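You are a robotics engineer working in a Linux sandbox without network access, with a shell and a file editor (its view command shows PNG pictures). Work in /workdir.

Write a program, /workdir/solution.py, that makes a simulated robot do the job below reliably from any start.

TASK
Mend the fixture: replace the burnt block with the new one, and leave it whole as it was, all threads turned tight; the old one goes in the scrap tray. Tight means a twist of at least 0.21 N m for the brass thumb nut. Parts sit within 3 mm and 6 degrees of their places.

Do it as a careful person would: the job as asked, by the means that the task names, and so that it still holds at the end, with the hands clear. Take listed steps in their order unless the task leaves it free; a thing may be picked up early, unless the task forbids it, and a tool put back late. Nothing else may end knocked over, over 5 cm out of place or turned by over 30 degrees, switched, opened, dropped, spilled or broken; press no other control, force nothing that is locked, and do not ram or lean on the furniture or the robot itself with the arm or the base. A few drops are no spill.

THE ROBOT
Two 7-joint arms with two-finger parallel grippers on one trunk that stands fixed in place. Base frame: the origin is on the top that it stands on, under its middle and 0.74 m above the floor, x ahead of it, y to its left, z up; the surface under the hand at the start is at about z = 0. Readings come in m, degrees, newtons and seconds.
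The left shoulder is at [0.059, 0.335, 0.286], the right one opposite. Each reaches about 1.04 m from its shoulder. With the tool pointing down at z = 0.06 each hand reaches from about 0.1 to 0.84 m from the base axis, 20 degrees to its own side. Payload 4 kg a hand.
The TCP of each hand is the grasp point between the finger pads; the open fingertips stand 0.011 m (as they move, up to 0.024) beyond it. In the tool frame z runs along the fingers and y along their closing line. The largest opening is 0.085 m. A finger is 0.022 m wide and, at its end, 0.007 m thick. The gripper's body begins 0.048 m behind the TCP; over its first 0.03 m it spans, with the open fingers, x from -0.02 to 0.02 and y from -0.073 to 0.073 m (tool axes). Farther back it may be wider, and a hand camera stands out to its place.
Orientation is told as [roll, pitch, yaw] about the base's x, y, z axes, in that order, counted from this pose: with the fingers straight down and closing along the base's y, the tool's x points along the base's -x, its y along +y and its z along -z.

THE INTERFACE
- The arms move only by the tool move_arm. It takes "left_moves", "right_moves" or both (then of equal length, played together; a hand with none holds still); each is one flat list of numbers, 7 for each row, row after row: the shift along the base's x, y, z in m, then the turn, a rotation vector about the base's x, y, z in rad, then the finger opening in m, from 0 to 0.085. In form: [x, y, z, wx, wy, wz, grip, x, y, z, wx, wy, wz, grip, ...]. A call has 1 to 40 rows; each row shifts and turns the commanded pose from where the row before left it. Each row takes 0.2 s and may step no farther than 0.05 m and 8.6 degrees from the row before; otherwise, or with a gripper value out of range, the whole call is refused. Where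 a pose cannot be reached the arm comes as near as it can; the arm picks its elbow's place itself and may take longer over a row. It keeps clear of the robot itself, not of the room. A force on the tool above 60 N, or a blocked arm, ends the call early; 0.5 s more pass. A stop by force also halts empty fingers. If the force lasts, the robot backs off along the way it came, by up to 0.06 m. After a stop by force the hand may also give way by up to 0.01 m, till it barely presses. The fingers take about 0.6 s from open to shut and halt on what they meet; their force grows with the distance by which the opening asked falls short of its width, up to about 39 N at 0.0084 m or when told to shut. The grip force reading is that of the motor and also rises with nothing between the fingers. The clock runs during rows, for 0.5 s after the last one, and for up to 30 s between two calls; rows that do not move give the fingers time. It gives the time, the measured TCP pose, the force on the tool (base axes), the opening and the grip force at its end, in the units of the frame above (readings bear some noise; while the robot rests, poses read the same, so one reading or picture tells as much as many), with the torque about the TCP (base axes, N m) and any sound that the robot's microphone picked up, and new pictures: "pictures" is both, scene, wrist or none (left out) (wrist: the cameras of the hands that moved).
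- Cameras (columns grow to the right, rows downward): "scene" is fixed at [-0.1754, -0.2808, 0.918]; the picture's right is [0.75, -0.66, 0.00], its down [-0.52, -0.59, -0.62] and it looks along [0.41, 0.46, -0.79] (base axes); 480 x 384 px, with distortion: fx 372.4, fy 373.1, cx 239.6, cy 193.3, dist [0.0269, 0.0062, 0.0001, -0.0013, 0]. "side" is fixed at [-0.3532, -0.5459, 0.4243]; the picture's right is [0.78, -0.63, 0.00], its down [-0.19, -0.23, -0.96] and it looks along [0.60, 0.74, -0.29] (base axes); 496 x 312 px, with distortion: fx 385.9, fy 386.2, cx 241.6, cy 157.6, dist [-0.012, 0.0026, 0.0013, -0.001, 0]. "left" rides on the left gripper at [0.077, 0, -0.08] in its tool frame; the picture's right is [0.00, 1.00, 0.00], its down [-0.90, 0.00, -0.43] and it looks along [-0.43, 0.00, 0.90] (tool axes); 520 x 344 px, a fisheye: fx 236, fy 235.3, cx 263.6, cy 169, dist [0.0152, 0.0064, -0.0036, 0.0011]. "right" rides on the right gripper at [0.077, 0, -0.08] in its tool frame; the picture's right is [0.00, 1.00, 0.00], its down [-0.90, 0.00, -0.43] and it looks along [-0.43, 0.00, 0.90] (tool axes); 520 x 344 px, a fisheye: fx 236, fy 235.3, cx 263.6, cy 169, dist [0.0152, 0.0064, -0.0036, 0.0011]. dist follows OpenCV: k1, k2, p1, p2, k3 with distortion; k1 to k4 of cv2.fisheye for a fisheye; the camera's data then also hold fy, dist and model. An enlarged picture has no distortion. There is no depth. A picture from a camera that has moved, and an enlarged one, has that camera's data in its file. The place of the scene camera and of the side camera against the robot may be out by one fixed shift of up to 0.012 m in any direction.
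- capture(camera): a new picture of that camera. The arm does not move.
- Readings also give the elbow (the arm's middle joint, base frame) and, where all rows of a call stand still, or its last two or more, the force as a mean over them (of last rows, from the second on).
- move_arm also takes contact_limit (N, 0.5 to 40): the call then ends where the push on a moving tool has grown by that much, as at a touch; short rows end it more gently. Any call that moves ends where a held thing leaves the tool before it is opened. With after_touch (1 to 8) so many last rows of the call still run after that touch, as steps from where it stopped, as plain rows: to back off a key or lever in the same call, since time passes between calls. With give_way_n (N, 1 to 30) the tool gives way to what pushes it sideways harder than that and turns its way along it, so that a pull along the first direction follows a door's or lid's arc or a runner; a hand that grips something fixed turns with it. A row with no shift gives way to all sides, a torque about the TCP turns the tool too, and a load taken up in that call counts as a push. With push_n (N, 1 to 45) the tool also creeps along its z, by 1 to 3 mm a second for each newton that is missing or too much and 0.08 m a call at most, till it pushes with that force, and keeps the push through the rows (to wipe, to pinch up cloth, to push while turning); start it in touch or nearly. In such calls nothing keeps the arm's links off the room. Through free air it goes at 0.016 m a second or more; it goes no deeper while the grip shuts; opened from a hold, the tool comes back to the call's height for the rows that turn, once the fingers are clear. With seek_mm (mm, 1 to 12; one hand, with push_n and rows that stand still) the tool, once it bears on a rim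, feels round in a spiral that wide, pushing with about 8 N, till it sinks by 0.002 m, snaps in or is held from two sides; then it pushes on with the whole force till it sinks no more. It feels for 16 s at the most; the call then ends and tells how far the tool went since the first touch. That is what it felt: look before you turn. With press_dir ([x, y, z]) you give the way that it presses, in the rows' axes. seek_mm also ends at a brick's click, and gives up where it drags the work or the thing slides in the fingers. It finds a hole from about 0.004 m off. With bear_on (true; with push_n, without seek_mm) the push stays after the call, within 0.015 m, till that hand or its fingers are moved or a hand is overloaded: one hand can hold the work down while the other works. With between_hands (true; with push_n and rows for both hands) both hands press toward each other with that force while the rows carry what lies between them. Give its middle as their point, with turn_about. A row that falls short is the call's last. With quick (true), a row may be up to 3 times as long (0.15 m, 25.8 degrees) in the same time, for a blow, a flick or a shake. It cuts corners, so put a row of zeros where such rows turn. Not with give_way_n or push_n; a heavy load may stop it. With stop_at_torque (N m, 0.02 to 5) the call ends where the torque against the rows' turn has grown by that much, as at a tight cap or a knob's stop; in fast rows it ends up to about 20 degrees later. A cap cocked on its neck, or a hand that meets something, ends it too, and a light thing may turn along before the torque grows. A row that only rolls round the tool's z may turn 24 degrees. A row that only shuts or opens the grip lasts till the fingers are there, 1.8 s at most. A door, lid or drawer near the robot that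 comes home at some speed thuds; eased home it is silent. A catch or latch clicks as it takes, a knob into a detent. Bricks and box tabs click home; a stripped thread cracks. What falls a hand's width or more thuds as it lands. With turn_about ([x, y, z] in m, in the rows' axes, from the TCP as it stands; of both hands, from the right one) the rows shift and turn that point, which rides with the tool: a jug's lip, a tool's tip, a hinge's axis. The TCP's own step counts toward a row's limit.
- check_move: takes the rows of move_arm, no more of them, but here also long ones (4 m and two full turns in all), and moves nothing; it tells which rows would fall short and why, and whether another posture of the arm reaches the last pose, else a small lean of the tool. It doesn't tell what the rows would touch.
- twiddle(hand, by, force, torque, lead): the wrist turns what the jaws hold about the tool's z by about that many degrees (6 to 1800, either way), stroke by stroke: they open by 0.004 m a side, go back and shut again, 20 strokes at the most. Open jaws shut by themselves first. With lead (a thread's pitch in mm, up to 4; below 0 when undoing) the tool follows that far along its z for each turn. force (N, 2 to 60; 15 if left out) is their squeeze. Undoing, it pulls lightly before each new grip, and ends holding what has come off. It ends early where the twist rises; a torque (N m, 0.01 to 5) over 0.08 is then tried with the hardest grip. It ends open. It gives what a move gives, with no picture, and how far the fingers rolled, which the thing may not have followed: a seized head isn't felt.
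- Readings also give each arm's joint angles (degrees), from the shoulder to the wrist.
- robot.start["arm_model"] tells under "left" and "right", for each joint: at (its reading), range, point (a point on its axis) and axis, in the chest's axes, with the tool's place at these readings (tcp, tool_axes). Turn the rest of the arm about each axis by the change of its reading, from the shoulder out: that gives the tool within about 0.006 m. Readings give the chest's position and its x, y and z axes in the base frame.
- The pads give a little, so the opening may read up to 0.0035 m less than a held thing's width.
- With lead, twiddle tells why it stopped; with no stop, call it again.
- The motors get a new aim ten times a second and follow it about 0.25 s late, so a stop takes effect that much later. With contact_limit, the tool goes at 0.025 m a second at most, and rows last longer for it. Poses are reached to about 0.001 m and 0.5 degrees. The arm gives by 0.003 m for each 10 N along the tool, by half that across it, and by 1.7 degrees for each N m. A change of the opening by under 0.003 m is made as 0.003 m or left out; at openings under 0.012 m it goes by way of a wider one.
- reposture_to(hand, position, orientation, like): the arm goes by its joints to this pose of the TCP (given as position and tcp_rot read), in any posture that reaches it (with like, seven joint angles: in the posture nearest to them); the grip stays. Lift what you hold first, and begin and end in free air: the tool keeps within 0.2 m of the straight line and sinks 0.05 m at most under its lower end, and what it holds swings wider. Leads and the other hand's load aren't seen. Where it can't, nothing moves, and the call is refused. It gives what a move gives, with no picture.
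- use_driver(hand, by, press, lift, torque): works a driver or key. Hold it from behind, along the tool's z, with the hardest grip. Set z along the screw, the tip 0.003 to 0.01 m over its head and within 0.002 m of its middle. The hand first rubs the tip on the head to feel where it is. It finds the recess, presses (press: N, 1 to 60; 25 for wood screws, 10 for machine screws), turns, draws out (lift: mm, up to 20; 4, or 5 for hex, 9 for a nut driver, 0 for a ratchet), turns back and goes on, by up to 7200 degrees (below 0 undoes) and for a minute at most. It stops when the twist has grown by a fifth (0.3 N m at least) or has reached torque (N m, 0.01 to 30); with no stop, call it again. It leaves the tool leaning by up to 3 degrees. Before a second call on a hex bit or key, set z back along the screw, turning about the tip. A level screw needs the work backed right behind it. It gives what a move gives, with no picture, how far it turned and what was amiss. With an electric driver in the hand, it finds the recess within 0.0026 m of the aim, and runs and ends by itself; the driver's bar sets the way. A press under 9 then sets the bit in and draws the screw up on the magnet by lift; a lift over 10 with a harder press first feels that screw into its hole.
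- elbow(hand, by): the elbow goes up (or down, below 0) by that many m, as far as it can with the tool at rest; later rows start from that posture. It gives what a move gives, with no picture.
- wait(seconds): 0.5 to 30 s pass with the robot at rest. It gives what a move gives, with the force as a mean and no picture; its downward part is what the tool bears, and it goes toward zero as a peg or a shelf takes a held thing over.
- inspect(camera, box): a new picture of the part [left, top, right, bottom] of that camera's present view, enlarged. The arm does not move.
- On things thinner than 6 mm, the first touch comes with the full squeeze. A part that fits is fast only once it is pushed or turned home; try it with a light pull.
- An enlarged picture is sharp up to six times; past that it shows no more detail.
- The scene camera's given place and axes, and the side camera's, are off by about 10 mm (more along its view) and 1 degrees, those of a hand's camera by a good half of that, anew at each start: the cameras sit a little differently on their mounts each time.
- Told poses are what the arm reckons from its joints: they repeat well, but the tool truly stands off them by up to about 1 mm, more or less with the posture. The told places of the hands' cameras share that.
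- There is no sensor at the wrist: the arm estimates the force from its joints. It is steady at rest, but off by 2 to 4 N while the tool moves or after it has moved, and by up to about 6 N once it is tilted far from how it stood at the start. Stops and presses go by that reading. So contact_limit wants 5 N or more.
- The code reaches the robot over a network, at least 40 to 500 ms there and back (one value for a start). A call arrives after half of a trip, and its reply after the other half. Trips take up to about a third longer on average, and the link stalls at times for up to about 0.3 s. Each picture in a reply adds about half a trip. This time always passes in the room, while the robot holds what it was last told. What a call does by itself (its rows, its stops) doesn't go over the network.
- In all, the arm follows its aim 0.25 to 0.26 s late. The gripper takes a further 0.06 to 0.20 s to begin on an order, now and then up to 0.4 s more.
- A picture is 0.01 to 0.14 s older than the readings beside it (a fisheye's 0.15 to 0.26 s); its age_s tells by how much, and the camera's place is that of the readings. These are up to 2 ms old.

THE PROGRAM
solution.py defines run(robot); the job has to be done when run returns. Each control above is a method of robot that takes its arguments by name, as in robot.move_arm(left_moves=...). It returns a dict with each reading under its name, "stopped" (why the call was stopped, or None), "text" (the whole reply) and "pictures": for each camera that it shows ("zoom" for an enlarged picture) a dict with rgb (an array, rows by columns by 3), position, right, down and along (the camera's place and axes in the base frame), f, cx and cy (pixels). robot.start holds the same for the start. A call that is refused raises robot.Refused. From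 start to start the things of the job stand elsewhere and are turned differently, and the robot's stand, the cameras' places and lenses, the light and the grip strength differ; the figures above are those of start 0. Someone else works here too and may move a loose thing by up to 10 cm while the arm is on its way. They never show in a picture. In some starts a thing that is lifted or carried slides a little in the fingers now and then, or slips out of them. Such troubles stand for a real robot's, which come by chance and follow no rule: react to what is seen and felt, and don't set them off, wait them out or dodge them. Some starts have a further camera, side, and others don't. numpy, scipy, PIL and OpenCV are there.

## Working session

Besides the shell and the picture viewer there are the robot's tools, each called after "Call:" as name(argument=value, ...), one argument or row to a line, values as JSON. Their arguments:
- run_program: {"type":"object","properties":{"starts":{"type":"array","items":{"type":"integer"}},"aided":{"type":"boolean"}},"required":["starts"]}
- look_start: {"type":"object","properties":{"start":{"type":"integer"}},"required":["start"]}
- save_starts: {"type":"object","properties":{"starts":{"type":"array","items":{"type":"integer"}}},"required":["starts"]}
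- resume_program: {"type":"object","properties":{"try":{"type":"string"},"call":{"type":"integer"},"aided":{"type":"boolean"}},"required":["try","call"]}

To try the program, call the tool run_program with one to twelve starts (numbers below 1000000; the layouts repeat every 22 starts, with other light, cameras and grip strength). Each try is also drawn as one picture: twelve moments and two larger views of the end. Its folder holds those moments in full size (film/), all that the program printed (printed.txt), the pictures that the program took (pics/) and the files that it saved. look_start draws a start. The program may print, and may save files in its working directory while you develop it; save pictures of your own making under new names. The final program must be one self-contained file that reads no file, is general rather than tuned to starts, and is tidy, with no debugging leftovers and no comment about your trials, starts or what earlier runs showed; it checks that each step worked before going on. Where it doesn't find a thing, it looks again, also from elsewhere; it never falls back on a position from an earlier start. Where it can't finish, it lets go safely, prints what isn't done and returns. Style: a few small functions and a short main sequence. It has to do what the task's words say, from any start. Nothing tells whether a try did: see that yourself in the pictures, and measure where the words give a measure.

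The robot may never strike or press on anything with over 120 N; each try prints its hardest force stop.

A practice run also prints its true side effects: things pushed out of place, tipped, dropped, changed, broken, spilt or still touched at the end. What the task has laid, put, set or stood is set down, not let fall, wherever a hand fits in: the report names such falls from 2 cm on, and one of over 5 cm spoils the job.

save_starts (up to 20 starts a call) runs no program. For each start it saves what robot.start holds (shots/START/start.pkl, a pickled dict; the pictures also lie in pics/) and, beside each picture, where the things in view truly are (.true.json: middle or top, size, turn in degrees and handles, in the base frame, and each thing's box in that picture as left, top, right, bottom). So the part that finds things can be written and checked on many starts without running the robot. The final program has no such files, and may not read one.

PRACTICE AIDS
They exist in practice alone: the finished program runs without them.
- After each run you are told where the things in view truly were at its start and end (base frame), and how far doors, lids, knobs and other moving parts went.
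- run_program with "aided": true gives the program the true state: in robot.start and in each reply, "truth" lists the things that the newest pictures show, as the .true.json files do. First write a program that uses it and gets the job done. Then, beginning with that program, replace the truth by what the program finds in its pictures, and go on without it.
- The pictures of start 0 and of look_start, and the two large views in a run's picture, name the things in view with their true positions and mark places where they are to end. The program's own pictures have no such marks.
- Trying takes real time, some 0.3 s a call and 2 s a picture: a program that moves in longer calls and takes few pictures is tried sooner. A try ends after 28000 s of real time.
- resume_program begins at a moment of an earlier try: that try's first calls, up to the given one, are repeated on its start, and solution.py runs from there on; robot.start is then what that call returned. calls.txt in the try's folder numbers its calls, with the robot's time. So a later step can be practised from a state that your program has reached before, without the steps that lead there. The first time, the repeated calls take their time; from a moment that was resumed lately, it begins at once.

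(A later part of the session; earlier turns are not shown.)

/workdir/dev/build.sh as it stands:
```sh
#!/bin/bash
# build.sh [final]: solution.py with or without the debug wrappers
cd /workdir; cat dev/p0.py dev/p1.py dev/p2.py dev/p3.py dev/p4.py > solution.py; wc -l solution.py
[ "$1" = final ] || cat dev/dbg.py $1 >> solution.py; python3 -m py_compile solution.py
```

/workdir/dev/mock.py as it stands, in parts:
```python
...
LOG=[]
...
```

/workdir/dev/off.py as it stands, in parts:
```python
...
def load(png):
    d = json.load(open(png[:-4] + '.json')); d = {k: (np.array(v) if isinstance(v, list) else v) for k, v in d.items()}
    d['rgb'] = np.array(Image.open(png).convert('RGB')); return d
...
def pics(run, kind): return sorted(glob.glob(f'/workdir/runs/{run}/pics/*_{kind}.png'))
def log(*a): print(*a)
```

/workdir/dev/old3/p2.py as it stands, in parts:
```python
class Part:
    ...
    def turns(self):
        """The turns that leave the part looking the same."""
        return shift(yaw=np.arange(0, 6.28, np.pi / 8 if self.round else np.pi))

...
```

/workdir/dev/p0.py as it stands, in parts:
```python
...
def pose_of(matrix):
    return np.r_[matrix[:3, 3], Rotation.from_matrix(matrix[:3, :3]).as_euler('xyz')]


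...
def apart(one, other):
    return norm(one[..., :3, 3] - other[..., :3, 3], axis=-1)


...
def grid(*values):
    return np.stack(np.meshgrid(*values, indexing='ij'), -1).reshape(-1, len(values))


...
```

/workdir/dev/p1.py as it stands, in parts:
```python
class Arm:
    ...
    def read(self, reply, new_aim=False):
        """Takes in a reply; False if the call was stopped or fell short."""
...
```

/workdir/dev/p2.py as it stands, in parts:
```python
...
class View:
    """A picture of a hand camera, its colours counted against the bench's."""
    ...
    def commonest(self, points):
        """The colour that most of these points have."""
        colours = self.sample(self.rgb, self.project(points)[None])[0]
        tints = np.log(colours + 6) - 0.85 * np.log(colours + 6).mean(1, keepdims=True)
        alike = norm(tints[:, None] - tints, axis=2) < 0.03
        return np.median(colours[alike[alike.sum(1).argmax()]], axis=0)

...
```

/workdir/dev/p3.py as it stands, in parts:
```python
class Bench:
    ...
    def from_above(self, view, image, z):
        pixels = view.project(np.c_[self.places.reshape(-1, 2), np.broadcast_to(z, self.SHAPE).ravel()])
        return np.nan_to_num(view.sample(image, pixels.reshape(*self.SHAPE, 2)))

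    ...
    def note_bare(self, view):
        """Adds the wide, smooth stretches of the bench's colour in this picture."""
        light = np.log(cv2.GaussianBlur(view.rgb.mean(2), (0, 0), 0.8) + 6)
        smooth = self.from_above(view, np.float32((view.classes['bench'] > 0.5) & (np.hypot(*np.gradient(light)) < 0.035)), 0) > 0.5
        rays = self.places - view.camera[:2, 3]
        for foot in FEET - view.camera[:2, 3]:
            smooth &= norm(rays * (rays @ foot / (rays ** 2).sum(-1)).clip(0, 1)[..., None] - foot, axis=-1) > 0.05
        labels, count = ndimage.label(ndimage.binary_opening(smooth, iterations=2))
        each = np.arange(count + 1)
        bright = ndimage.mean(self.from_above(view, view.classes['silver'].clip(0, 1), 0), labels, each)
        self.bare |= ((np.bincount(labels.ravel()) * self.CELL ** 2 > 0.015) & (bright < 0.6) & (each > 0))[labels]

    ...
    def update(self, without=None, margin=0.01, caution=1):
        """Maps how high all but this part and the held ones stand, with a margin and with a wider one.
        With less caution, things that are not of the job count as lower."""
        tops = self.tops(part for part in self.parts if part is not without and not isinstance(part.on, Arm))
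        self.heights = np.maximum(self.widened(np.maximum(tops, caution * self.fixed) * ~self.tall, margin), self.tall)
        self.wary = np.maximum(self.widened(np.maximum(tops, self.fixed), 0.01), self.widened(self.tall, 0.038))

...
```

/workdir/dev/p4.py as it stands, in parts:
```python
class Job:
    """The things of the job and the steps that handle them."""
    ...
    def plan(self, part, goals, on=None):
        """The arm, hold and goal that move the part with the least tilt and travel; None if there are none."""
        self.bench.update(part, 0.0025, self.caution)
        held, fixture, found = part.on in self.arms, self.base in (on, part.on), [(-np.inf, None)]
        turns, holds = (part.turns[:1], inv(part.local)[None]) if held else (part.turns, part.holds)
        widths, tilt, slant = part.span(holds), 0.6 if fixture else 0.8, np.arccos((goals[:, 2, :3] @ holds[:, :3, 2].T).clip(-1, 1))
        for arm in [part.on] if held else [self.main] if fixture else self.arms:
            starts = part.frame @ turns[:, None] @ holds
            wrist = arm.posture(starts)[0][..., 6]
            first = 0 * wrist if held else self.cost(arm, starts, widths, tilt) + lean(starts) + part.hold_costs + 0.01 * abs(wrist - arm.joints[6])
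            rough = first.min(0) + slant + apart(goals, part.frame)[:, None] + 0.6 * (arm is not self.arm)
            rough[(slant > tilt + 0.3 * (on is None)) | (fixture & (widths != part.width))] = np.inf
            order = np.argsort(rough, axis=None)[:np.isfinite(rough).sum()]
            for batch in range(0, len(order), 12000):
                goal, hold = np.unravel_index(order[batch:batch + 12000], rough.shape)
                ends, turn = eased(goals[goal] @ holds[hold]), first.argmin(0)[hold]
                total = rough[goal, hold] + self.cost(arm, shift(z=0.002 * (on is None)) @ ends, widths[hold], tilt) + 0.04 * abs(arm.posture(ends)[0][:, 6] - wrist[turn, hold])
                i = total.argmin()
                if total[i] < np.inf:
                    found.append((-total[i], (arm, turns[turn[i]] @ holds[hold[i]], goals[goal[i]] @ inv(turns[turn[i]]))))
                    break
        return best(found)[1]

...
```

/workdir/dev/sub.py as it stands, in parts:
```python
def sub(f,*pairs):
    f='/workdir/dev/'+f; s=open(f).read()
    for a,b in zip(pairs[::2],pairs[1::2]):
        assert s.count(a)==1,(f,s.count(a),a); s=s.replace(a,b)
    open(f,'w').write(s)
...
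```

View /workdir/dev/v.png

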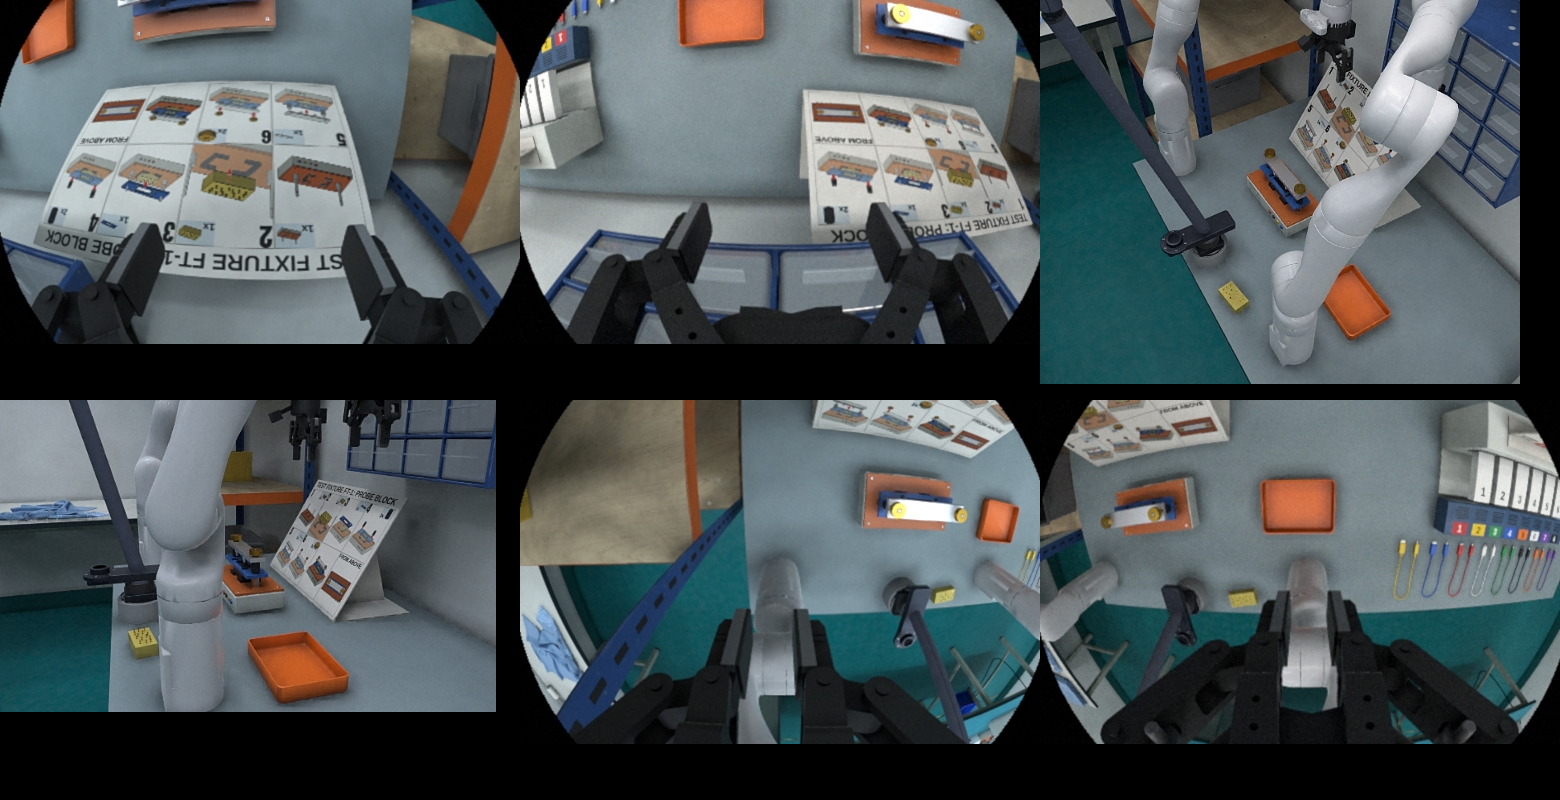

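```bash
cd /workdir/dev; cat off.py | head -40; cat > bare.py <<'E'
import sys,re,time,types,glob; sys.path.insert(0,'/workdir/dev')
from off import *
from multiprocessing import Pool
os.chdir('/tmp')
for f in ('p0','p1','p2','p3','p4'): exec(compile(open(f'/workdir/dev/{f}.py').read(),f,'exec'))
def one(run):
    start=int(run.split('start')[1])
    r=types.SimpleNamespace(start=pickle.load(open(f'/workdir/shots/{start%22}/start.pkl','rb')))
    job=Job(r); b=job.bench; rows=[]
    try: ps=[load(pics(run,a.side)[1]) for a in job.arms]
    except Exception as e: return run,None,None
    if abs(ps[0]['position'][2]-0.53)>0.03 or abs(ps[1]['position'][2]-0.53)>0.03: return run,None,None
    for arm,p in zip(job.arms,ps):
        view=View(p,arm)
        arm.bench_colour = view.commonest(grid(np.linspace(-0.03, 0.3, 20), np.linspace(-0.35, 0.35, 50) - 0.25 * arm.sense, [0]))
        view=View(p,arm); old=b.bare.copy(); b.bare[:]=False; b.note_bare(view)
        lab,n=ndimage.label(b.bare)
        tint=np.log((view.rgb+6)/(arm.bench_colour+6)).astype(np.float32)
        T=[b.from_above(view,np.ascontiguousarray(tint[...,i]),0) for i in range(3)]
        for i in range(1,n+1):
            m=lab==i; P=b.places[m]; t=np.array([np.median(x[m]) for x in T])
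            rows.append((arm.side[0],round(m.sum()*b.CELL**2,3),P.min(0).round(2),P.max(0).round(2),round(t.mean(),2),round(t[0]-t[1],3),round((t[0]+t[1])/2-t[2],3)))
        b.bare|=old
    return run,rows,b.bare
if __name__=='__main__':
    runs=sorted(os.path.basename(d) for d in glob.glob('/workdir/runs/*_start*') if os.path.basename(d)>='012')
    seen={}
    for r in runs: seen[int(r.split('start')[1])]=r
    runs=sorted(seen.values(),key=lambda r:(int(r.split('start')[1])%22,r))
    with Pool(os.cpu_count()) as p: out=[o for o in p.map(one,runs) if o[1] is not None]
    pickle.dump(out,open('/workdir/dev/bare.pkl','wb')); print(len(out),len(runs))
E
nproc; time python3 bare.py; python3 - <<'E'
import pickle,numpy as np
out=pickle.load(open('/workdir/dev/bare.pkl','rb'))
for run,rows,bare in out:
    for r in rows:
        if not (r[2][1]<0.3 and r[3][1]>-0.3) or np.hypot(r[5],r[6])>0.05: print(int(run.split('start')[1])%22,run,*r)
E
```

```text
"""offline helpers"""
import json, glob, pickle, os, sys
import numpy as np, cv2
from PIL import Image
np.set_printoptions(suppress=True, linewidth=200, precision=3)
def load(png):
    d = json.load(open(png[:-4] + '.json')); d = {k: (np.array(v) if isinstance(v, list) else v) for k, v in d.items()}
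    d['rgb'] = np.array(Image.open(png).convert('RGB')); return d
def truth(s):
    T = {}
    for c in ['scene', 'side', 'left', 'right']:
        try: d = json.load(open(f'/workdir/shots/{s%22}/pics/000_{c}.true.json'))
        except Exception: continue
        for t in d['things']: T[t['name']] = t
    return T
def pics(run, kind): return sorted(glob.glob(f'/workdir/runs/{run}/pics/*_{kind}.png'))
def log(*a): print(*a)
2
115 117
0 025_start22 r 0.016 [0.05 0.4 ] [0.2  0.57] -0.15 -0.002 -0.004
0 030_start110 r 0.015 [0.05 0.39] [0.2  0.56] -0.27 -0.008 -0.012
1 024_start1 r 0.022 [ 0.28 -0.81] [ 0.5  -0.67] -0.01 0.058 0.084
1 025_start23 r 0.021 [ 0.29 -0.8 ] [ 0.5  -0.66] -0.21 0.051 0.08
1 033_start133 r 0.021 [ 0.28 -0.78] [ 0.5  -0.65] -0.14 0.051 0.086
2 026_start46 l 0.019 [ 0.39 -0.37] [ 0.5  -0.16] -0.15 0.057 0.091
2 026_start46 r 0.097 [-0.05 -0.88] [ 0.5  -0.44] -0.01 -0.009 -0.012
2 029_start68 l 0.019 [ 0.39 -0.42] [ 0.5  -0.19] -0.1 0.059 0.092
2 032_start134 l 0.021 [ 0.28 -0.32] [ 0.5  -0.15] -0.16 0.048 0.082
2 034_start200 l 0.032 [ 0.28 -0.39] [ 0.5  -0.18] -0.07 0.047 0.083
3 024_start3 l 0.017 [ 0.27 -0.32] [ 0.5  -0.17] -0.1 0.061 0.083
3 025_start25 l 0.018 [ 0.29 -0.31] [ 0.5  -0.17] -0.1 0.065 0.084
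4 024_start4 l 0.032 [ 0.26 -0.37] [ 0.5  -0.16] -0.17 0.051 0.081
4 024_start4 r 0.093 [-0.05 -0.88] [ 0.5  -0.44] 0.04 -0.01 -0.008
4 034_start202 l 0.019 [ 0.28 -0.31] [ 0.5  -0.16] -0.2 0.042 0.072
4 034_start202 r 0.106 [-0.05 -0.88] [ 0.5  -0.35] -0.01 -0.009 -0.009
5 025_start27 r 0.016 [ 0.29 -0.65] [ 0.5  -0.56] -0.09 0.047 0.081
5 034_start203 r 0.016 [ 0.29 -0.65] [ 0.5  -0.56] -0.06 0.046 0.074
6 024_start6 r 0.021 [ 0.24 -0.73] [ 0.5  -0.61] -0.18 0.036 0.071
6 025_start28 r 0.022 [ 0.23 -0.74] [ 0.47 -0.61] -0.15 0.043 0.073
6 028_start50 r 0.019 [ 0.23 -0.7 ] [ 0.46 -0.59] -0.09 0.048 0.074
6 031_start116 r 0.022 [ 0.23 -0.74] [ 0.47 -0.62] -0.12 0.057 0.089
6 033_start138 r 0.02 [ 0.23 -0.72] [ 0.47 -0.61] -0.15 0.047 0.08
6 034_start204 r 0.021 [ 0.22 -0.72] [ 0.46 -0.6 ] -0.16 0.053 0.083
7 024_start7 r 0.02 [ 0.29 -0.79] [ 0.5  -0.65] -0.17 0.051 0.08
7 029_start73 r 0.021 [ 0.29 -0.8 ] [ 0.5  -0.66] -0.21 0.032 0.071
7 031_start117 r 0.02 [ 0.29 -0.8 ] [ 0.5  -0.66] -0.12 0.052 0.084
7 033_start139 r 0.022 [ 0.27 -0.8 ] [ 0.5  -0.66] -0.17 0.051 0.084
7 035_start205 r 0.016 [-0.06  0.73] [0.11 0.9 ] -0.52 -0.01 0.026
8 026_start30 r 0.021 [ 0.29 -0.8 ] [ 0.5  -0.66] -0.18 0.046 0.077
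8 028_start52 r 0.02 [ 0.29 -0.8 ] [ 0.5  -0.66] -0.14 0.041 0.081
8 033_start140 r 0.021 [ 0.29 -0.79] [ 0.5  -0.66] -0.18 0.04 0.075
8 034_start206 r 0.02 [ 0.28 -0.8 ] [ 0.5  -0.66] -0.19 0.059 0.09
9 012_start9 r 0.017 [-0.12  0.78] [0.1  0.99] -0.49 -0.01 0.026
9 012_start9 r 0.019 [ 0.29 -0.72] [ 0.5  -0.61] -0.15 0.045 0.073
9 028_start53 r 0.018 [ 0.28 -0.7 ] [ 0.5 -0.6] -0.07 0.056 0.082
9 032_start141 r 0.018 [ 0.28 -0.72] [ 0.5  -0.61] -0.08 0.053 0.083
10 024_start10 l 0.02 [-0.16  0.52] [-0.07  1.  ] -0.16 0.052 0.075
10 025_start32 l 0.02 [-0.14  0.5 ] [-0.06  0.99] -0.2 0.044 0.068
10 026_start54 l 0.022 [-0.13  0.5 ] [-0.06  0.99] -0.24 0.05 0.071
10 028_start76 l 0.019 [-0.14  0.51] [-0.06  1.  ] -0.22 0.043 0.075
10 031_start120 l 0.021 [-0.12  0.51] [-0.05  1.  ] -0.2 0.055 0.082
10 033_start142 l 0.021 [-0.15  0.51] [-0.07  1.  ] -0.24 0.053 0.069
10 034_start208 l 0.024 [-0.16  0.5 ] [-0.08  1.  ] -0.24 0.048 0.068
11 012_start11 l 0.024 [-0.15  0.5 ] [-0.07  1.  ] -0.22 0.04 0.057
11 025_start33 l 0.022 [-0.13  0.51] [-0.05  1.  ] -0.17 0.05 0.075
11 025_start33 r 0.019 [-0.25  0.51] [-0.11  0.83] -0.14 0.063 0.085
11 029_start77 l 0.021 [-0.17  0.5 ] [-0.04  1.  ] -0.21 0.043 0.07
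11 034_start209 l 0.022 [-0.13  0.51] [-0.05  1.  ] -0.18 0.058 0.084
13 020_start13 r 0.016 [ 0.28 -0.65] [ 0.5  -0.56] -0.1 0.054 0.086
13 026_start35 r 0.016 [ 0.28 -0.65] [ 0.5  -0.56] -0.07 0.055 0.085
13 029_start79 l 0.017 [-0.03 -0.8 ] [ 0.13 -0.55] 0.13 0.05 0.015
13 034_start211 r 0.016 [ 0.29 -0.64] [ 0.5  -0.55] -0.06 0.046 0.069
14 020_start14 r 0.019 [ 0.29 -0.78] [ 0.5  -0.66] -0.17 0.051 0.084
14 025_start36 r 0.021 [ 0.28 -0.8 ] [ 0.5  -0.66] -0.16 0.054 0.087
14 029_start80 r 0.022 [ 0.27 -0.81] [ 0.5  -0.67] -0.06 0.052 0.084
14 030_start102 r 0.019 [ 0.29 -0.8 ] [ 0.5  -0.66] -0.13 0.051 0.084
15 012_start15 r 0.016 [ 0.29 -0.66] [ 0.5  -0.56] -0.16 0.058 0.082
15 030_start103 r 0.015 [ 0.29 -0.64] [ 0.5  -0.55] -0.09 0.045 0.07
15 032_start147 l 0.016 [-0.04 -0.8 ] [ 0.1  -0.46] 0.12 0.07 0.033
16 012_start16 r 0.022 [ 0.28 -0.79] [ 0.5  -0.66] -0.22 0.041 0.074
16 026_start38 r 0.021 [ 0.27 -0.77] [ 0.5  -0.64] -0.19 0.058 0.094
16 030_start104 r 0.02 [ 0.29 -0.79] [ 0.5  -0.66] -0.18 0.05 0.081
16 031_start126 r 0.02 [ 0.29 -0.78] [ 0.5  -0.65] -0.13 0.058 0.088
17 019_start17 r 0.015 [ 0.29 -0.64] [ 0.5  -0.55] -0.1 0.057 0.089
17 028_start61 r 0.016 [ 0.27 -0.64] [ 0.5  -0.55] -0.07 0.052 0.079
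17 033_start149 r 0.015 [ 0.29 -0.65] [ 0.5  -0.55] -0.09 0.054 0.072
18 012_start18 l 0.037 [ 0.23 -0.44] [ 0.47 -0.22] -0.04 0.052 0.083
18 012_start18 r 0.068 [-0.11 -0.9 ] [ 0.33 -0.5 ] 0.01 -0.011 -0.019
18 025_start40 l 0.038 [ 0.22 -0.49] [ 0.47 -0.24] -0.15 0.052 0.084
18 025_start40 r 0.068 [-0.1 -0.9] [ 0.35 -0.49] 0.03 -0.004 -0.01
18 028_start62 l 0.029 [ 0.22 -0.44] [ 0.43 -0.21] -0.12 0.051 0.085
18 028_start62 r 0.067 [-0.1 -0.9] [ 0.34 -0.5 ] 0.08 -0.001 -0.003
18 030_start106 l 0.033 [ 0.23 -0.48] [ 0.45 -0.23] -0.1 0.046 0.077
18 030_start106 r 0.082 [-0.11 -0.9 ] [ 0.34 -0.39] 0.07 0.002 0.001
18 032_start150 l 0.027 [ 0.22 -0.45] [ 0.41 -0.22] -0.07 0.056 0.08
18 032_start150 r 0.081 [-0.09 -0.9 ] [ 0.35 -0.39] 0.04 -0.012 -0.011
19 026_start41 r 0.015 [ 0.28 -0.65] [ 0.5  -0.56] -0.09 0.048 0.082
19 028_start63 r 0.016 [ 0.28 -0.64] [ 0.5  -0.55] -0.1 0.049 0.08
20 029_start86 r 0.018 [ 0.28 -0.71] [ 0.5 -0.6] -0.19 0.051 0.085
20 033_start130 r 0.019 [ 0.28 -0.72] [ 0.5 -0.6] -0.13 0.049 0.087
21 012_start21 r 0.016 [ 0.28 -0.64] [ 0.5  -0.55] -0.08 0.06 0.088
21 033_start131 r 0.015 [ 0.29 -0.64] [ 0.5  -0.55] -0.15 0.047 0.087
real	0m50.471s
user	1m35.003s
sys	0m3.845s
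```

```bash
cd /workdir/dev; python3 - <<'E'
s=open('bare.py').read()
s=s.replace("round((t[0]+t[1])/2-t[2],3)))","round((t[0]+t[1])/2-t[2],3),round(float(b.from_above(view,view.classes['bench'],0)[m].mean()),2),round(float(norm(P-view.camera[:2,3],axis=1).min()),2),round(float(b.from_above(view,view.classes['silver'].clip(0,1),0)[m].mean()),2)))")
open('bare.py','w').write(s)
E
python3 bare.py; python3 - <<'E'
import pickle,numpy as np
out=pickle.load(open('/workdir/dev/bare.pkl','rb'))
R=[(r[7],int(run.split('start')[1])%22,run,r) for run,rows,bare in out for r in rows]
R.sort(key=lambda x:x[0])
good=[x for x in R if np.hypot(x[3][5],x[3][6])<0.045 and x[3][4]>-0.4]
bad=[x for x in R if not(np.hypot(x[3][5],x[3][6])<0.045 and x[3][4]>-0.4)]
print(len(good),len(bad))
for x in good[:14]: print('G',x[1],x[2],*x[3])
for x in bad[-10:]: print('B',x[1],x[2],*x[3])
print('far good',[(x[1],x[3][0],x[3][8],x[3][1]) for x in good if x[3][8]>0.3])
print('silver',sorted(x[3][9] for x in good)[-5:])
E
```

```text
115 117
287 73
G 11 012_start11 l 0.075 [ 0.04 -0.57] [ 0.32 -0.02] -0.12 -0.016 -0.011 1.88 0.38 0.0
G 11 029_start77 l 0.07 [ 0.06 -0.54] [ 0.32 -0.01] -0.15 -0.018 -0.007 1.89 0.35 0.01
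G 18 012_start18 r 0.068 [-0.11 -0.9 ] [ 0.33 -0.5 ] 0.01 -0.011 -0.019 1.93 0.31 0.07
G 4 028_start48 r 0.117 [-0.05 -0.88] [ 0.5  -0.26] -0.02 -0.009 -0.017 1.95 0.15 0.04
G 20 030_start108 r 0.027 [-0.05  0.05] [0.09 0.42] -0.04 -0.015 -0.017 1.95 0.48 0.0
G 2 032_start134 r 0.016 [-0.05  0.13] [0.03 0.43] 0.11 0.014 0.011 1.96 0.55 0.28
G 6 034_start204 l 0.317 [-0.1  -0.65] [0.5  0.45] 0.09 0.002 0.005 1.97 0.0 0.43
G 11 034_start209 l 0.068 [ 0.06 -0.54] [ 0.31 -0.08] -0.15 -0.005 -0.012 1.97 0.41 0.01
G 3 034_start201 r 0.11 [-0.04 -0.88] [ 0.5  -0.26] -0.01 -0.01 -0.014 1.98 0.15 0.03
G 18 012_start18 l 0.02 [-0.1  -0.51] [ 0.08 -0.13] 0.05 0.0 -0.009 1.98 0.58 0.21
G 18 032_start150 l 0.023 [-0.11 -0.54] [ 0.07 -0.13] 0.1 0.006 -0.0 1.98 0.58 0.43
G 10 033_start142 l 0.322 [-0.23 -0.57] [0.31 1.  ] -0.08 -0.014 -0.015 1.99 0.02 0.07
G 18 032_start150 r 0.081 [-0.09 -0.9 ] [ 0.35 -0.39] 0.04 -0.012 -0.011 1.99 0.22 0.06
G 2 029_start68 r 0.016 [-0.06  0.12] [0.01 0.41] 0.02 -0.002 -0.004 2.0 0.55 0.08
B 10 033_start142 l 0.021 [-0.15  0.51] [-0.07  1.  ] -0.24 0.053 0.069 1.32 0.44 0.0
B 11 029_start77 l 0.021 [-0.17  0.5 ] [-0.04  1.  ] -0.21 0.043 0.07 1.35 0.41 0.01
B 13 034_start211 r 0.016 [ 0.29 -0.64] [ 0.5  -0.55] -0.06 0.046 0.069 1.35 0.22 0.15
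B 6 024_start6 r 0.021 [ 0.24 -0.73] [ 0.5  -0.61] -0.18 0.036 0.071 1.36 0.28 0.14
B 10 025_start32 l 0.02 [-0.14  0.5 ] [-0.06  0.99] -0.2 0.044 0.068 1.36 0.42 0.0
B 15 032_start147 l 0.016 [-0.04 -0.8 ] [ 0.1  -0.46] 0.12 0.07 0.033 1.38 0.83 0.5
B 11 012_start11 l 0.024 [-0.15  0.5 ] [-0.07  1.  ] -0.22 0.04 0.057 1.43 0.46 0.0
B 7 035_start205 r 0.016 [-0.06  0.73] [0.11 0.9 ] -0.52 -0.01 0.026 1.51 1.09 0.0
B 13 029_start79 l 0.017 [-0.03 -0.8 ] [ 0.13 -0.55] 0.13 0.05 0.015 1.51 0.9 0.54
B 9 012_start9 r 0.017 [-0.12  0.78] [0.1  0.99] -0.49 -0.01 0.026 1.58 1.14 0.0
far good [(11, 'l', 0.38, np.float64(0.075)), (11, 'l', 0.35, np.float64(0.07)), (18, 'r', 0.31, np.float64(0.068)), (20, 'r', 0.48, np.float64(0.027)), (2, 'r', 0.55, np.float64(0.016)), (11, 'l', 0.41, np.float64(0.068)), (18, 'l', 0.58, np.float64(0.02)), (18, 'l', 0.58, np.float64(0.023)), (2, 'r', 0.55, np.float64(0.016)), (10, 'r', 0.61, np.float64(0.057)), (10, 'r', 0.6, np.float64(0.056)), (18, 'l', 0.59, np.float64(0.021)), (20, 'r', 0.46, np.float64(0.028)), (2, 'r', 0.53, np.float64(0.017)), (10, 'l', 0.43, np.float64(0.025)), (2, 'r', 0.54, np.float64(0.018)), (10, 'l', 0.43, np.float64(0.032)), (0, 'r', 0.75, np.float64(0.015)), (10, 'l', 0.43, np.float64(0.026)), (10, 'r', 0.6, np.float64(0.056)), (11, 'r', 0.62, np.float64(0.056)), (20, 'r', 0.48, np.float64(0.028)), (4, 'l', 0.51, np.float64(0.017)), (11, 'l', 0.41, np.float64(0.064)), (10, 'l', 0.44, np.float64(0.025)), (10, 'l', 0.4, np.float64(0.026)), (10, 'l', 0.45, np.float64(0.025)), (2, 'r', 0.53, np.float64(0.016)), (10, 'r', 0.61, np.float64(0.058)), (19, 'l', 0.5, np.float64(0.022)), (19, 'l', 0.49, np.float64(0.022)), (19, 'l', 0.54, np.float64(0.025)), (10, 'r', 0.62, np.float64(0.057)), (10, 'r', 0.61, np.float64(0.054)),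 (11, 'r', 0.62, np.float64(0.057)), (0, 'r', 0.76, np.float64(0.016)), (10, 'r', 0.59, np.float64(0.059)), (11, 'r', 0.6, np.float64(0.056)), (19, 'l', 0.48, np.float64(0.02)), (11, 'r', 0.62, np.float64(0.057))]
silver [0.37, 0.43, 0.43, 0.44, 0.59]
```

```bash
cd /workdir/dev; cp p3.py /tmp/p3.keep; sed -i 's/(bright < 0.6)/(bright < 1.6)/' p3.py; python3 bare.py; cp /tmp/p3.keep p3.py; python3 - <<'E'
import pickle,numpy as np
out=pickle.load(open('/workdir/dev/bare.pkl','rb'))
R=[(r[9],int(run.split('start')[1])%22,run,r) for run,rows,bare in out for r in rows]
R.sort(key=lambda x:x[0])
for x in R:
    if x[0]>0.35: print(x[1],x[2],*x[3])
E
```

```text
115 117
16 026_start38 l 0.317 [-0.06 -0.65] [0.5  0.41] 0.06 0.0 -0.0 2.02 0.0 0.37
6 034_start204 l 0.317 [-0.1  -0.65] [0.5  0.45] 0.09 0.002 0.005 1.97 0.0 0.43
18 032_start150 l 0.023 [-0.11 -0.54] [ 0.07 -0.13] 0.1 0.006 -0.0 1.98 0.58 0.43
4 025_start26 l 0.017 [-0.06 -0.42] [ 0.12 -0.12] 0.07 0.005 -0.002 2.05 0.51 0.44
15 032_start147 l 0.016 [-0.04 -0.8 ] [ 0.1  -0.46] 0.12 0.07 0.033 1.38 0.83 0.5
13 029_start79 l 0.017 [-0.03 -0.8 ] [ 0.13 -0.55] 0.13 0.05 0.015 1.51 0.9 0.54
18 025_start40 l 0.021 [-0.11 -0.55] [ 0.07 -0.15] 0.13 0.007 -0.0 2.0 0.59 0.59
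18 028_start62 l 0.021 [-0.11 -0.53] [ 0.08 -0.12] 0.17 0.014 0.008 1.81 0.57 0.81
12 034_start210 r 0.02 [ 0.35 -0.9 ] [ 0.47 -0.58] 0.33 0.083 0.1 0.8 0.26 0.95
2 031_start112 r 0.038 [ 0.42 -0.83] [ 0.5  -0.06] 0.33 0.088 0.103 0.76 0.1 0.99
2 034_start200 r 0.029 [ 0.4  -0.76] [ 0.5  -0.07] 0.32 0.09 0.099 0.74 0.09 0.99
14 030_start102 r 0.015 [ 0.42 -0.14] [0.5 0.3] 0.29 0.107 0.107 0.69 0.22 0.99
18 025_start40 r 0.026 [ 0.36 -0.9 ] [ 0.46 -0.38] 0.35 0.091 0.097 0.75 0.1 0.99
18 028_start62 r 0.032 [ 0.34 -0.9 ] [ 0.45 -0.16] 0.36 0.091 0.105 0.71 0.02 0.99
0 029_start66 l 0.019 [ 0.39 -0.07] [0.49 0.43] 0.31 0.1 0.105 0.75 0.07 1.0
0 030_start110 l 0.016 [ 0.4  -0.04] [0.5  0.44] 0.32 0.106 0.111 0.65 0.08 1.0
1 025_start23 r 0.019 [ 0.35 -0.05] [0.5 0.4] 0.34 0.102 0.101 0.71 0.31 1.0
1 033_start133 r 0.021 [ 0.34 -0.12] [0.5  0.38] 0.34 0.106 0.109 0.71 0.26 1.0
2 026_start46 r 0.03 [ 0.42 -0.82] [ 0.5  -0.09] 0.36 0.088 0.102 0.71 0.1 1.0
2 029_start68 r 0.026 [ 0.41 -0.79] [ 0.5  -0.06] 0.35 0.084 0.096 0.75 0.1 1.0
2 032_start134 r 0.034 [ 0.43 -0.84] [ 0.5  -0.05] 0.36 0.089 0.103 0.77 0.11 1.0
3 024_start3 r 0.024 [ 0.42 -0.78] [ 0.5  -0.06] 0.37 0.088 0.105 0.71 0.1 1.0
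3 025_start25 r 0.017 [ 0.41 -0.76] [ 0.5  -0.07] 0.38 0.085 0.102 0.72 0.09 1.0
3 031_start113 r 0.03 [ 0.41 -0.84] [ 0.5  -0.08] 0.37 0.09 0.102 0.72 0.09 1.0
3 034_start201 l 0.016 [0.35 0.33] [0.48 0.72] 0.33 0.093 0.066 0.83 0.13 1.0
3 034_start201 r 0.033 [ 0.42 -0.82] [ 0.5  -0.07] 0.35 0.088 0.1 0.71 0.11 1.0
4 025_start26 r 0.016 [ 0.43 -0.79] [ 0.5  -0.06] 0.34 0.089 0.108 0.71 0.11 1.0
4 028_start48 l 0.015 [0.4  0.26] [0.48 0.68] 0.35 0.091 0.103 0.68 0.08 1.0
4 028_start48 r 0.039 [ 0.43 -0.83] [ 0.5  -0.07] 0.34 0.09 0.1 0.72 0.1 1.0
4 034_start202 r 0.035 [ 0.41 -0.82] [ 0.5  -0.07] 0.34 0.09 0.101 0.71 0.08 1.0
6 024_start6 r 0.017 [ 0.36 -0.14] [0.5  0.28] 0.27 0.092 0.096 0.86 0.22 1.0
6 025_start28 r 0.017 [ 0.36 -0.14] [0.49 0.29] 0.32 0.094 0.094 0.86 0.22 1.0
6 028_start50 r 0.016 [ 0.35 -0.13] [0.48 0.29] 0.36 0.104 0.098 0.72 0.22 1.0
6 033_start138 r 0.015 [ 0.35 -0.14] [0.47 0.27] 0.36 0.104 0.101 0.72 0.21 1.0
9 012_start9 r 0.017 [ 0.36 -0.09] [0.5  0.33] 0.36 0.102 0.101 0.73 0.27 1.0
9 026_start31 r 0.015 [ 0.37 -0.08] [0.5 0.3] 0.38 0.102 0.106 0.69 0.28 1.0
9 031_start119 r 0.018 [ 0.36 -0.09] [0.5  0.34] 0.3 0.108 0.116 0.62 0.27 1.0
9 034_start207 r 0.016 [ 0.35 -0.1 ] [0.49 0.29] 0.37 0.108 0.112 0.64 0.25 1.0
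18 012_start18 r 0.022 [ 0.34 -0.9 ] [ 0.43 -0.35] 0.35 0.089 0.096 0.69 0.04 1.0
18 030_start106 r 0.034 [ 0.36 -0.9 ] [ 0.47 -0.13] 0.37 0.089 0.1 0.7 0.04 1.0
18 032_start150 r 0.019 [ 0.36 -0.9 ] [ 0.45 -0.41] 0.37 0.093 0.107 0.69 0.09 1.0
```

```bash
cd /workdir/dev; cat sub.py; python3 - <<'E'
from sub import sub
sub('p3.py',"""        bright = ndimage.mean(self.from_above(view, view.classes['silver'].clip(0, 1), 0), labels, each)
        self.bare |= ((np.bincount(labels.ravel()) * self.CELL ** 2 > 0.015) & (bright < 0.6) & (each > 0))[labels]""",
"""        likeness = ndimage.mean(self.from_above(view, view.classes['bench'], 0), labels, each)  # Walls and paper are a little off.
        self.bare |= ((np.bincount(labels.ravel()) * self.CELL ** 2 > 0.015) & (likeness > 1.7) & (each > 0))[labels]""")
E
python3 bare.py; python3 - <<'E'
import pickle,numpy as np,cv2
out=pickle.load(open('/workdir/dev/bare.pkl','rb'))
W=np.zeros((8*155,3*385,3),np.uint8)
for L in range(22):
    B=np.array([b for run,rows,b in out if int(run.split('start')[1])%22==L]); m=B.mean(0)
    im=np.zeros(m.shape+(3,),np.uint8); im[m>0]=(0,0,255); im[m>0.4]=(0,200,255); im[m>0.99]=(120,120,120)
    im=cv2.resize(im[::-1,::-1],(380,150),interpolation=cv2.INTER_AREA); cv2.putText(im,f'{L} n{len(B)}',(2,146),0,0.45,(255,255,255))
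    W[(L//3)*155:(L//3)*155+150,(L%3)*385:(L%3)*385+380]=im
W[152::155]=80; W[:,382::385]=80
cv2.imwrite('/workdir/dev/v.png',W)
E
```

```text
def sub(f,*pairs):
    f='/workdir/dev/'+f; s=open(f).read()
    for a,b in zip(pairs[::2],pairs[1::2]):
        assert s.count(a)==1,(f,s.count(a),a); s=s.replace(a,b)
    open(f,'w').write(s)
def between(f,start,end,new):
    f='/workdir/dev/'+f; s=open(f).read(); a=s.index(start); b=s.index(end,a) if end else len(s)
    open(f,'w').write(s[:a]+new+s[b:])
115 117
```

View /workdir/dev/v.png

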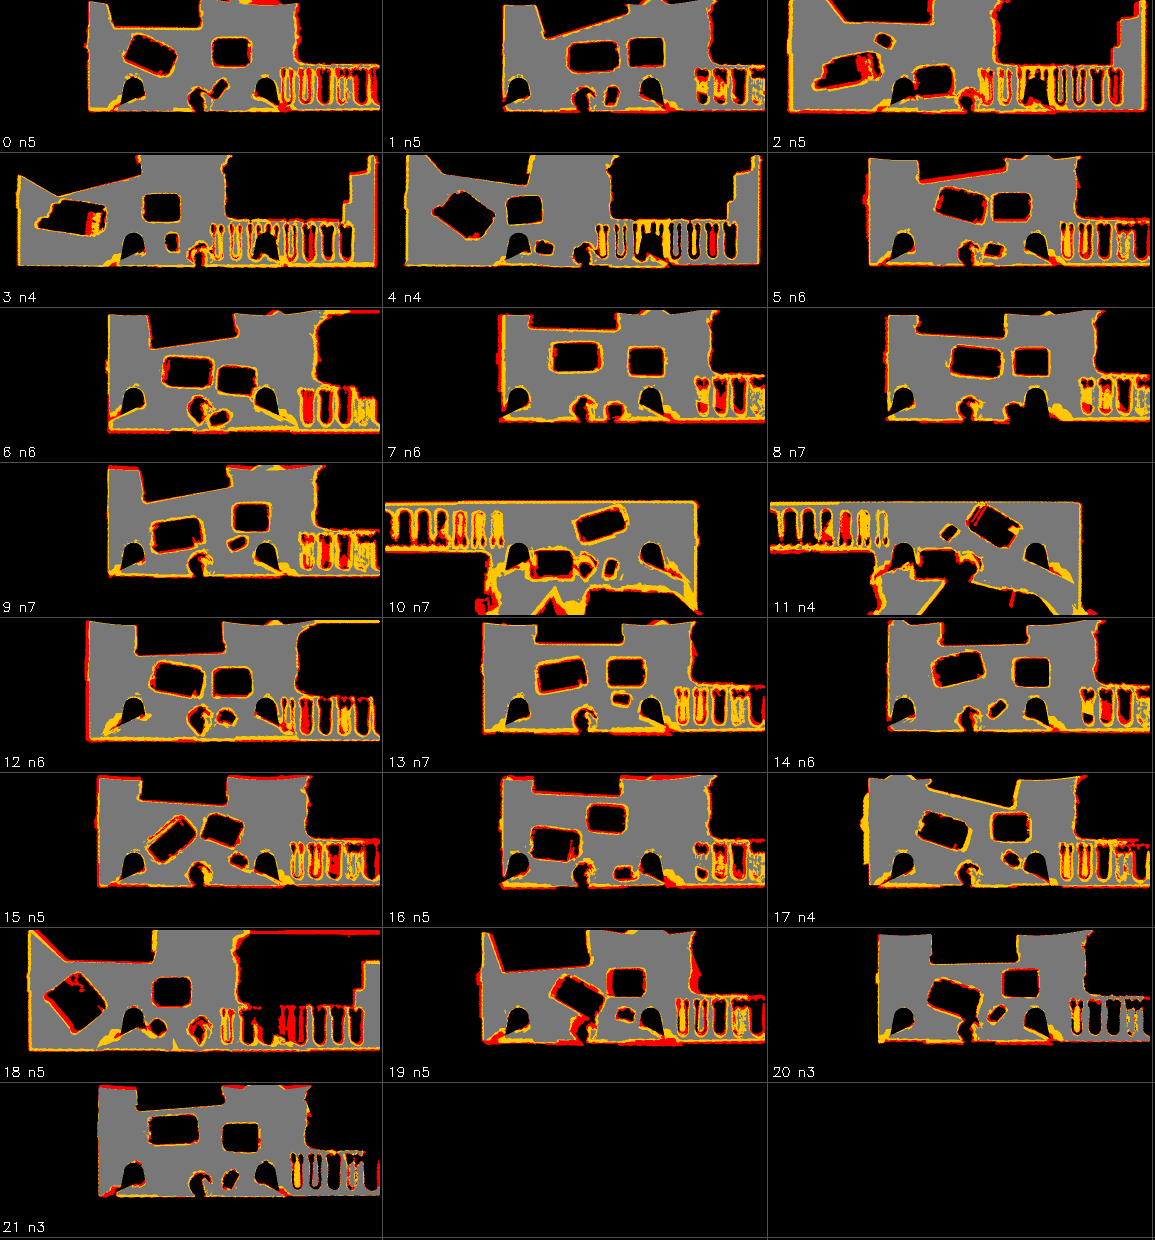

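```bash
cd /workdir/dev; python3 - <<'E'
from sub import sub
sub('p4.py',"""        turns, holds = (part.turns[:1], inv(part.local)[None]) if held else (part.turns, part.holds)
""","""        turns, holds = part.turns if part.round and not held else part.turns[:1], inv(part.local)[None] if held else part.holds
        detour = apart(goals, part.frame) + (on and part in (self.plate, self.bar) or 0) * np.arange(len(goals))  # Best the same way round.
""","""slant + apart(goals, part.frame)[:, None] + 0.6""","""slant + detour[:, None] + 0.6""")
E
sed -n '/def plan/,/return best/p' p4.py; tail -12 mock.py
```

```text
    def plan(self, part, goals, on=None):
        """The arm, hold and goal that move the part with the least tilt and travel; None if there are none."""
        self.bench.update(part, 0.0025, self.caution)
        held, fixture, found = part.on in self.arms, self.base in (on, part.on), [(-np.inf, None)]
        turns, holds = part.turns if part.round and not held else part.turns[:1], inv(part.local)[None] if held else part.holds
        detour = apart(goals, part.frame) + (on and part in (self.plate, self.bar) or 0) * np.arange(len(goals))  # Best the same way round.
        widths, tilt, slant = part.span(holds), 0.6 if fixture else 0.8, np.arccos((goals[:, 2, :3] @ holds[:, :3, 2].T).clip(-1, 1))
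        for arm in [part.on] if held else [self.main] if fixture else self.arms:
            starts = part.frame @ turns[:, None] @ holds
            wrist = arm.posture(starts)[0][..., 6]
            first = 0 * wrist if held else self.cost(arm, starts, widths, tilt) + lean(starts) + part.hold_costs + 0.01 * abs(wrist - arm.joints[6])
            rough = first.min(0) + slant + detour[:, None] + 0.6 * (arm is not self.arm)
            rough[(slant > tilt + 0.3 * (on is None)) | (fixture & (widths != part.width))] = np.inf
            order = np.argsort(rough, axis=None)[:np.isfinite(rough).sum()]
            for batch in range(0, len(order), 12000):
                goal, hold = np.unravel_index(order[batch:batch + 12000], rough.shape)
                ends, turn = eased(goals[goal] @ holds[hold]), first.argmin(0)[hold]
                total = rough[goal, hold] + self.cost(arm, shift(z=0.002 * (on is None)) @ ends, widths[hold], tilt) + 0.04 * abs(arm.posture(ends)[0][:, 6] - wrist[turn, hold])
                i = total.argmin()
                if total[i] < np.inf:
                    found.append((-total[i], (arm, turns[turn[i]] @ holds[hold[i]], goals[goal[i]] @ inv(turns[turn[i]]))))
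                    break
        return best(found)[1]
    with contextlib.redirect_stdout(out):
        try: globals()['run'](r)
        except Exception as e: print(repr(e)[:100],[(f.name,f.lineno) for f in traceback.extract_tb(e.__traceback__)][-3:])
    b=r.job.bench; b.update(); im=np.dstack([np.clip(b.heights/0.15,0,1)*255,b.bare*120,(b.heights>0)*90]).astype(np.uint8)[::-1,::-1][20:260,20:620]; Image.fromarray(im).save(f'/tmp/mock{start:02d}.png')
    open(f'/tmp/mock{start}.txt','w').write('\n'.join(LOG))
    plans=[l.split() for l in LOG if l.startswith('plan')]
    tilts=[round(np.degrees(max(abs(float(v)) for v in re.findall(r'-?\d+\.\d*',l)[3:5]+re.findall(r'-?\d+\.\d*',l)[9:11]))) if 'from' in l else '-' for l in LOG if l.startswith('plan')]
    return f"{start} {''.join(l[2][0] for l in plans)} {[t for t in tilts if t]} {errs} {r.events[:5]} rc {len(r.dev)} {max(r.dev)*1000:.0f} {[l for l in LOG if l.startswith('main')][0][:7]} {out.getvalue().strip()} cpu {time.time()-t0:.0f}"
if __name__=='__main__':
    runs=[os.path.basename(d) for a in sys.argv[1:] for d in sorted(glob.glob('/workdir/runs/'+a))]
    with Pool(2,maxtasksperchild=1) as p:
        for o in p.imap(one,runs): print(o)
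```

```bash
cd /workdir/dev; python3 - <<'E'
from sub import sub
sub('p4.py',"""        turns, holds = part.turns if part.round and not held else part.turns[:1], inv(part.local)[None] if held else part.holds
        detour = apart(goals, part.frame) + (on and part in (self.plate, self.bar) or 0) * np.arange(len(goals))  # Best the same way round.
""","""        long = part in (self.plate, self.bar)  # These go back the way round that they came off, where they can.
        turns, holds = part.turns[:1] if held or long else part.turns, inv(part.local)[None] if held else part.holds
        length = apart(goals, part.frame) + (long and fixture) * (on is not None) * 2 * np.arange(len(goals))
""","slant + detour[:, None]","slant + length[:, None]")
sub('p4.py',"(long and fixture) * (on is not None) * 2","(long and on is self.base) * 2")
sub('mock.py',"""    b=r.job.bench; b.update()""","""    errs.append([round(np.degrees(pose_of(p.local)[5])) for p in (r.job.plate,r.job.bar)]); errs.append([int(l.split()[1]) for l in LOG if l.startswith('plan')][:7])
    b=r.job.bench; b.update()""")
E
timeout 570 python3 mock.py 035_start205 $(cat all.txt) | cut -c1-260
```

```text
205 lllllllllllllll [15, 15] ['5/2', '3/1', '10/-2', [275, 275], [0, 0], [272, 132, 2, 2, 24, 8, 2]] [] rc 15 3 main le t 1059.0000000000036 troubles 0 [] cpu 36
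22 llrnrrrnrrrrrrrrrr [15, 15, '-', '-', 15, 15, 15] ['8/2', '10/3', '8/6', [275, 275], [0, 0], [144, 144, 128, 0, 1561, 4, 2]] [] rc 39 5 main ri t 1313.4000000000017 troubles 0 [] cpu 41
23 llrrrrrrrrrrrrrr [30] ['5/2', '5/-1', '4/-0', [275, 275], [0, 0], [894, 894, 582, 380, 284, 486, 482]] [] rc 26 3 main ri t 1213.8000000000015 troubles 0 [] cpu 40
46 lllllllllllllll [30] ['18/1', '12/2', '11/-3', [275, 275], [0, 0], [1483, 1297, 1278, 1004, 1218, 1187, 889]] [] rc 15 2 main le t 1058.2000000000025 troubles 0 [] cpu 37
25 rrllllllllllllll [] ['4/2', '8/-2', '2/-1', [275, 275], [0, 0], [1198, 1198, 1086, 994, 340, 1056, 1051]] [] rc 23 4 main le t 1164.4000000000024 troubles 0 [] cpu 42
26 rrllllllllllllll [30] ['9/-2', '5/-3', '10/-3', [275, 275], [0, 0], [1429, 1429, 1247, 1208, 822, 1220, 1186]] [] rc 32 7 main le t 1240.800000000001 troubles 0 [] cpu 42
27 llrrrrrrrrrrrrrr [] ['6/2', '2/-1', '4/7', [275, 275], [0, 0], [598, 598, 332, 196, 20, 58, 52]] [] rc 29 4 main ri t 1213.4000000000024 troubles 0 [] cpu 38
28 lllrrrrrrrrrrrrrr [15, 15, 15, 30] ['10/-0', '8/-1', '8/6', [275, 275], [0, 0], [892, 892, 892, 310, 204, 182, 214]] ['MAST'] rc 32 9 main ri t 1283.800000000002 troubles 1 ['the arm was stopped on its way'] cpu 42
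29 lllllllllllllll [15] ['13/2', '22/1', '17/-2', [275, 275], [0, 0], [12, 22, 2, 4, 24, 4, 2]] [] rc 17 6 main le t 1089.8000000000027 troubles 0 [] cpu 36
30 llrrrrrrrrrrrrrr [30] ['6/2', '6/1', '22/-6', [275, 275], [0, 0], [895, 895, 743, 564, 320, 652, 637]] [] rc 25 8 main ri t 1211.600000000002 troubles 0 [] cpu 40
31 llrrrrrrrrrrrrrr [15] ['7/2', '16/-2', '10/-0', [149, 275], [0, 0], [446, 446, 274, 258, 240, 330, 244]] [] rc 32 6 main ri t 1264.4000000000033 troubles 0 [] cpu 38
32 lllllllllllllll [30] ['18/-4', '11/2', '8/-2', [275, 275], [0, 0], [398, 30, 22, 4, 40, 8, 4]] [] rc 28 5 main le t 1146.800000000002 troubles 0 [] cpu 34
33 lllllllllllllll [15] ['6/2', '17/-2', '9/3', [275, 275], [0, 0], [106, 156, 46, 38, 32, 30, 8]] [] rc 28 6 main le t 1139.000000000002 troubles 0 [] cpu 35
34 llrnrrrrrrrrrrrrr ['-'] ['5/2', '12/1', '7/0', [275, 275], [0, 0], [44, 44, 24, 0, 1542, 18, 12]] [] rc 37 9 main ri t 1279.2000000000012 troubles 0 [] cpu 39
35 llrrrrrrrrrrrrrr [] ['9/2', '5/3', '7/3', [275, 275], [0, 0], [414, 414, 316, 206, 40, 134, 60]] [] rc 26 6 main ri t 1190.2000000000023 troubles 0 [] cpu 39
36 llllllllllllll [] ['6/2', '9/0', '11/-7', [275, 275], [0, 0], [58, 42, 2, 28, 16, 2, 320]] [] rc 16 4 main le t 1031.4000000000028 troubles 0 [] cpu 33
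37 rrrrrrrrrrrrrrr [30] ['17/-0', '14/1', '11/0', [132, 275], [0, 0], [30, 90, 28, 20, 72, 72, 30]] [] rc 35 6 main ri t 1220.8000000000022 troubles 0 [] cpu 35
38 llrrrrrrrrrrrrrr [] ['23/-0', '19/2', '19/1', [155, 275], [0, 0], [767, 767, 488, 288, 280, 376, 372]] [] rc 33 6 main ri t 1258.6000000000013 troubles 0 [] cpu 41
17 llrrrrrrrrrrrrrr [15, 15] ['17/2', '22/-2', '14/-5', [275, 275], [0, 0], [470, 470, 292, 100, 10, 76, 70]] [] rc 18 5 main ri t 1139.2000000000025 troubles 0 [] cpu 39
40 rrllllllllllllll [] ['18/2', '4/1', '11/-1', [275, 275], [0, 0], [1233, 1233, 1035, 1029, 629, 1083, 1079]] [] rc 25 9 main le t 1190.8000000000025 troubles 0 [] cpu 41
41 llrrrrrrrrrrrrrr [] ['3/2', '6/2', '5/-7', [275, 206], [0, 0], [140, 140, 110, 62, 6, 32, 12]] [] rc 41 7 main ri t 1302.4000000000012 troubles 0 [] cpu 38
21 llrrrrrrrrrrrrrr [] ['11/2', '8/-1', '10/1', [275, 172], [0, 0], [476, 476, 466, 290, 28, 132, 102]] [] rc 24 5 main ri t 1189.0000000000032 troubles 0 [] cpu 38
21 llrrrrrrrrrrrrrr [] ['11/2', '8/-1', '10/1', [275, 172], [0, 0], [476, 476, 466, 290, 28, 132, 102]] [] rc 24 5 main ri t 1189.0000000000032 troubles 0 [] cpu 38
```

```bash
cd /workdir; mkdir -p dev/old12; cp dev/p?.py dev/old12/; dev/build.sh
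```

```text
1039 solution.py
```

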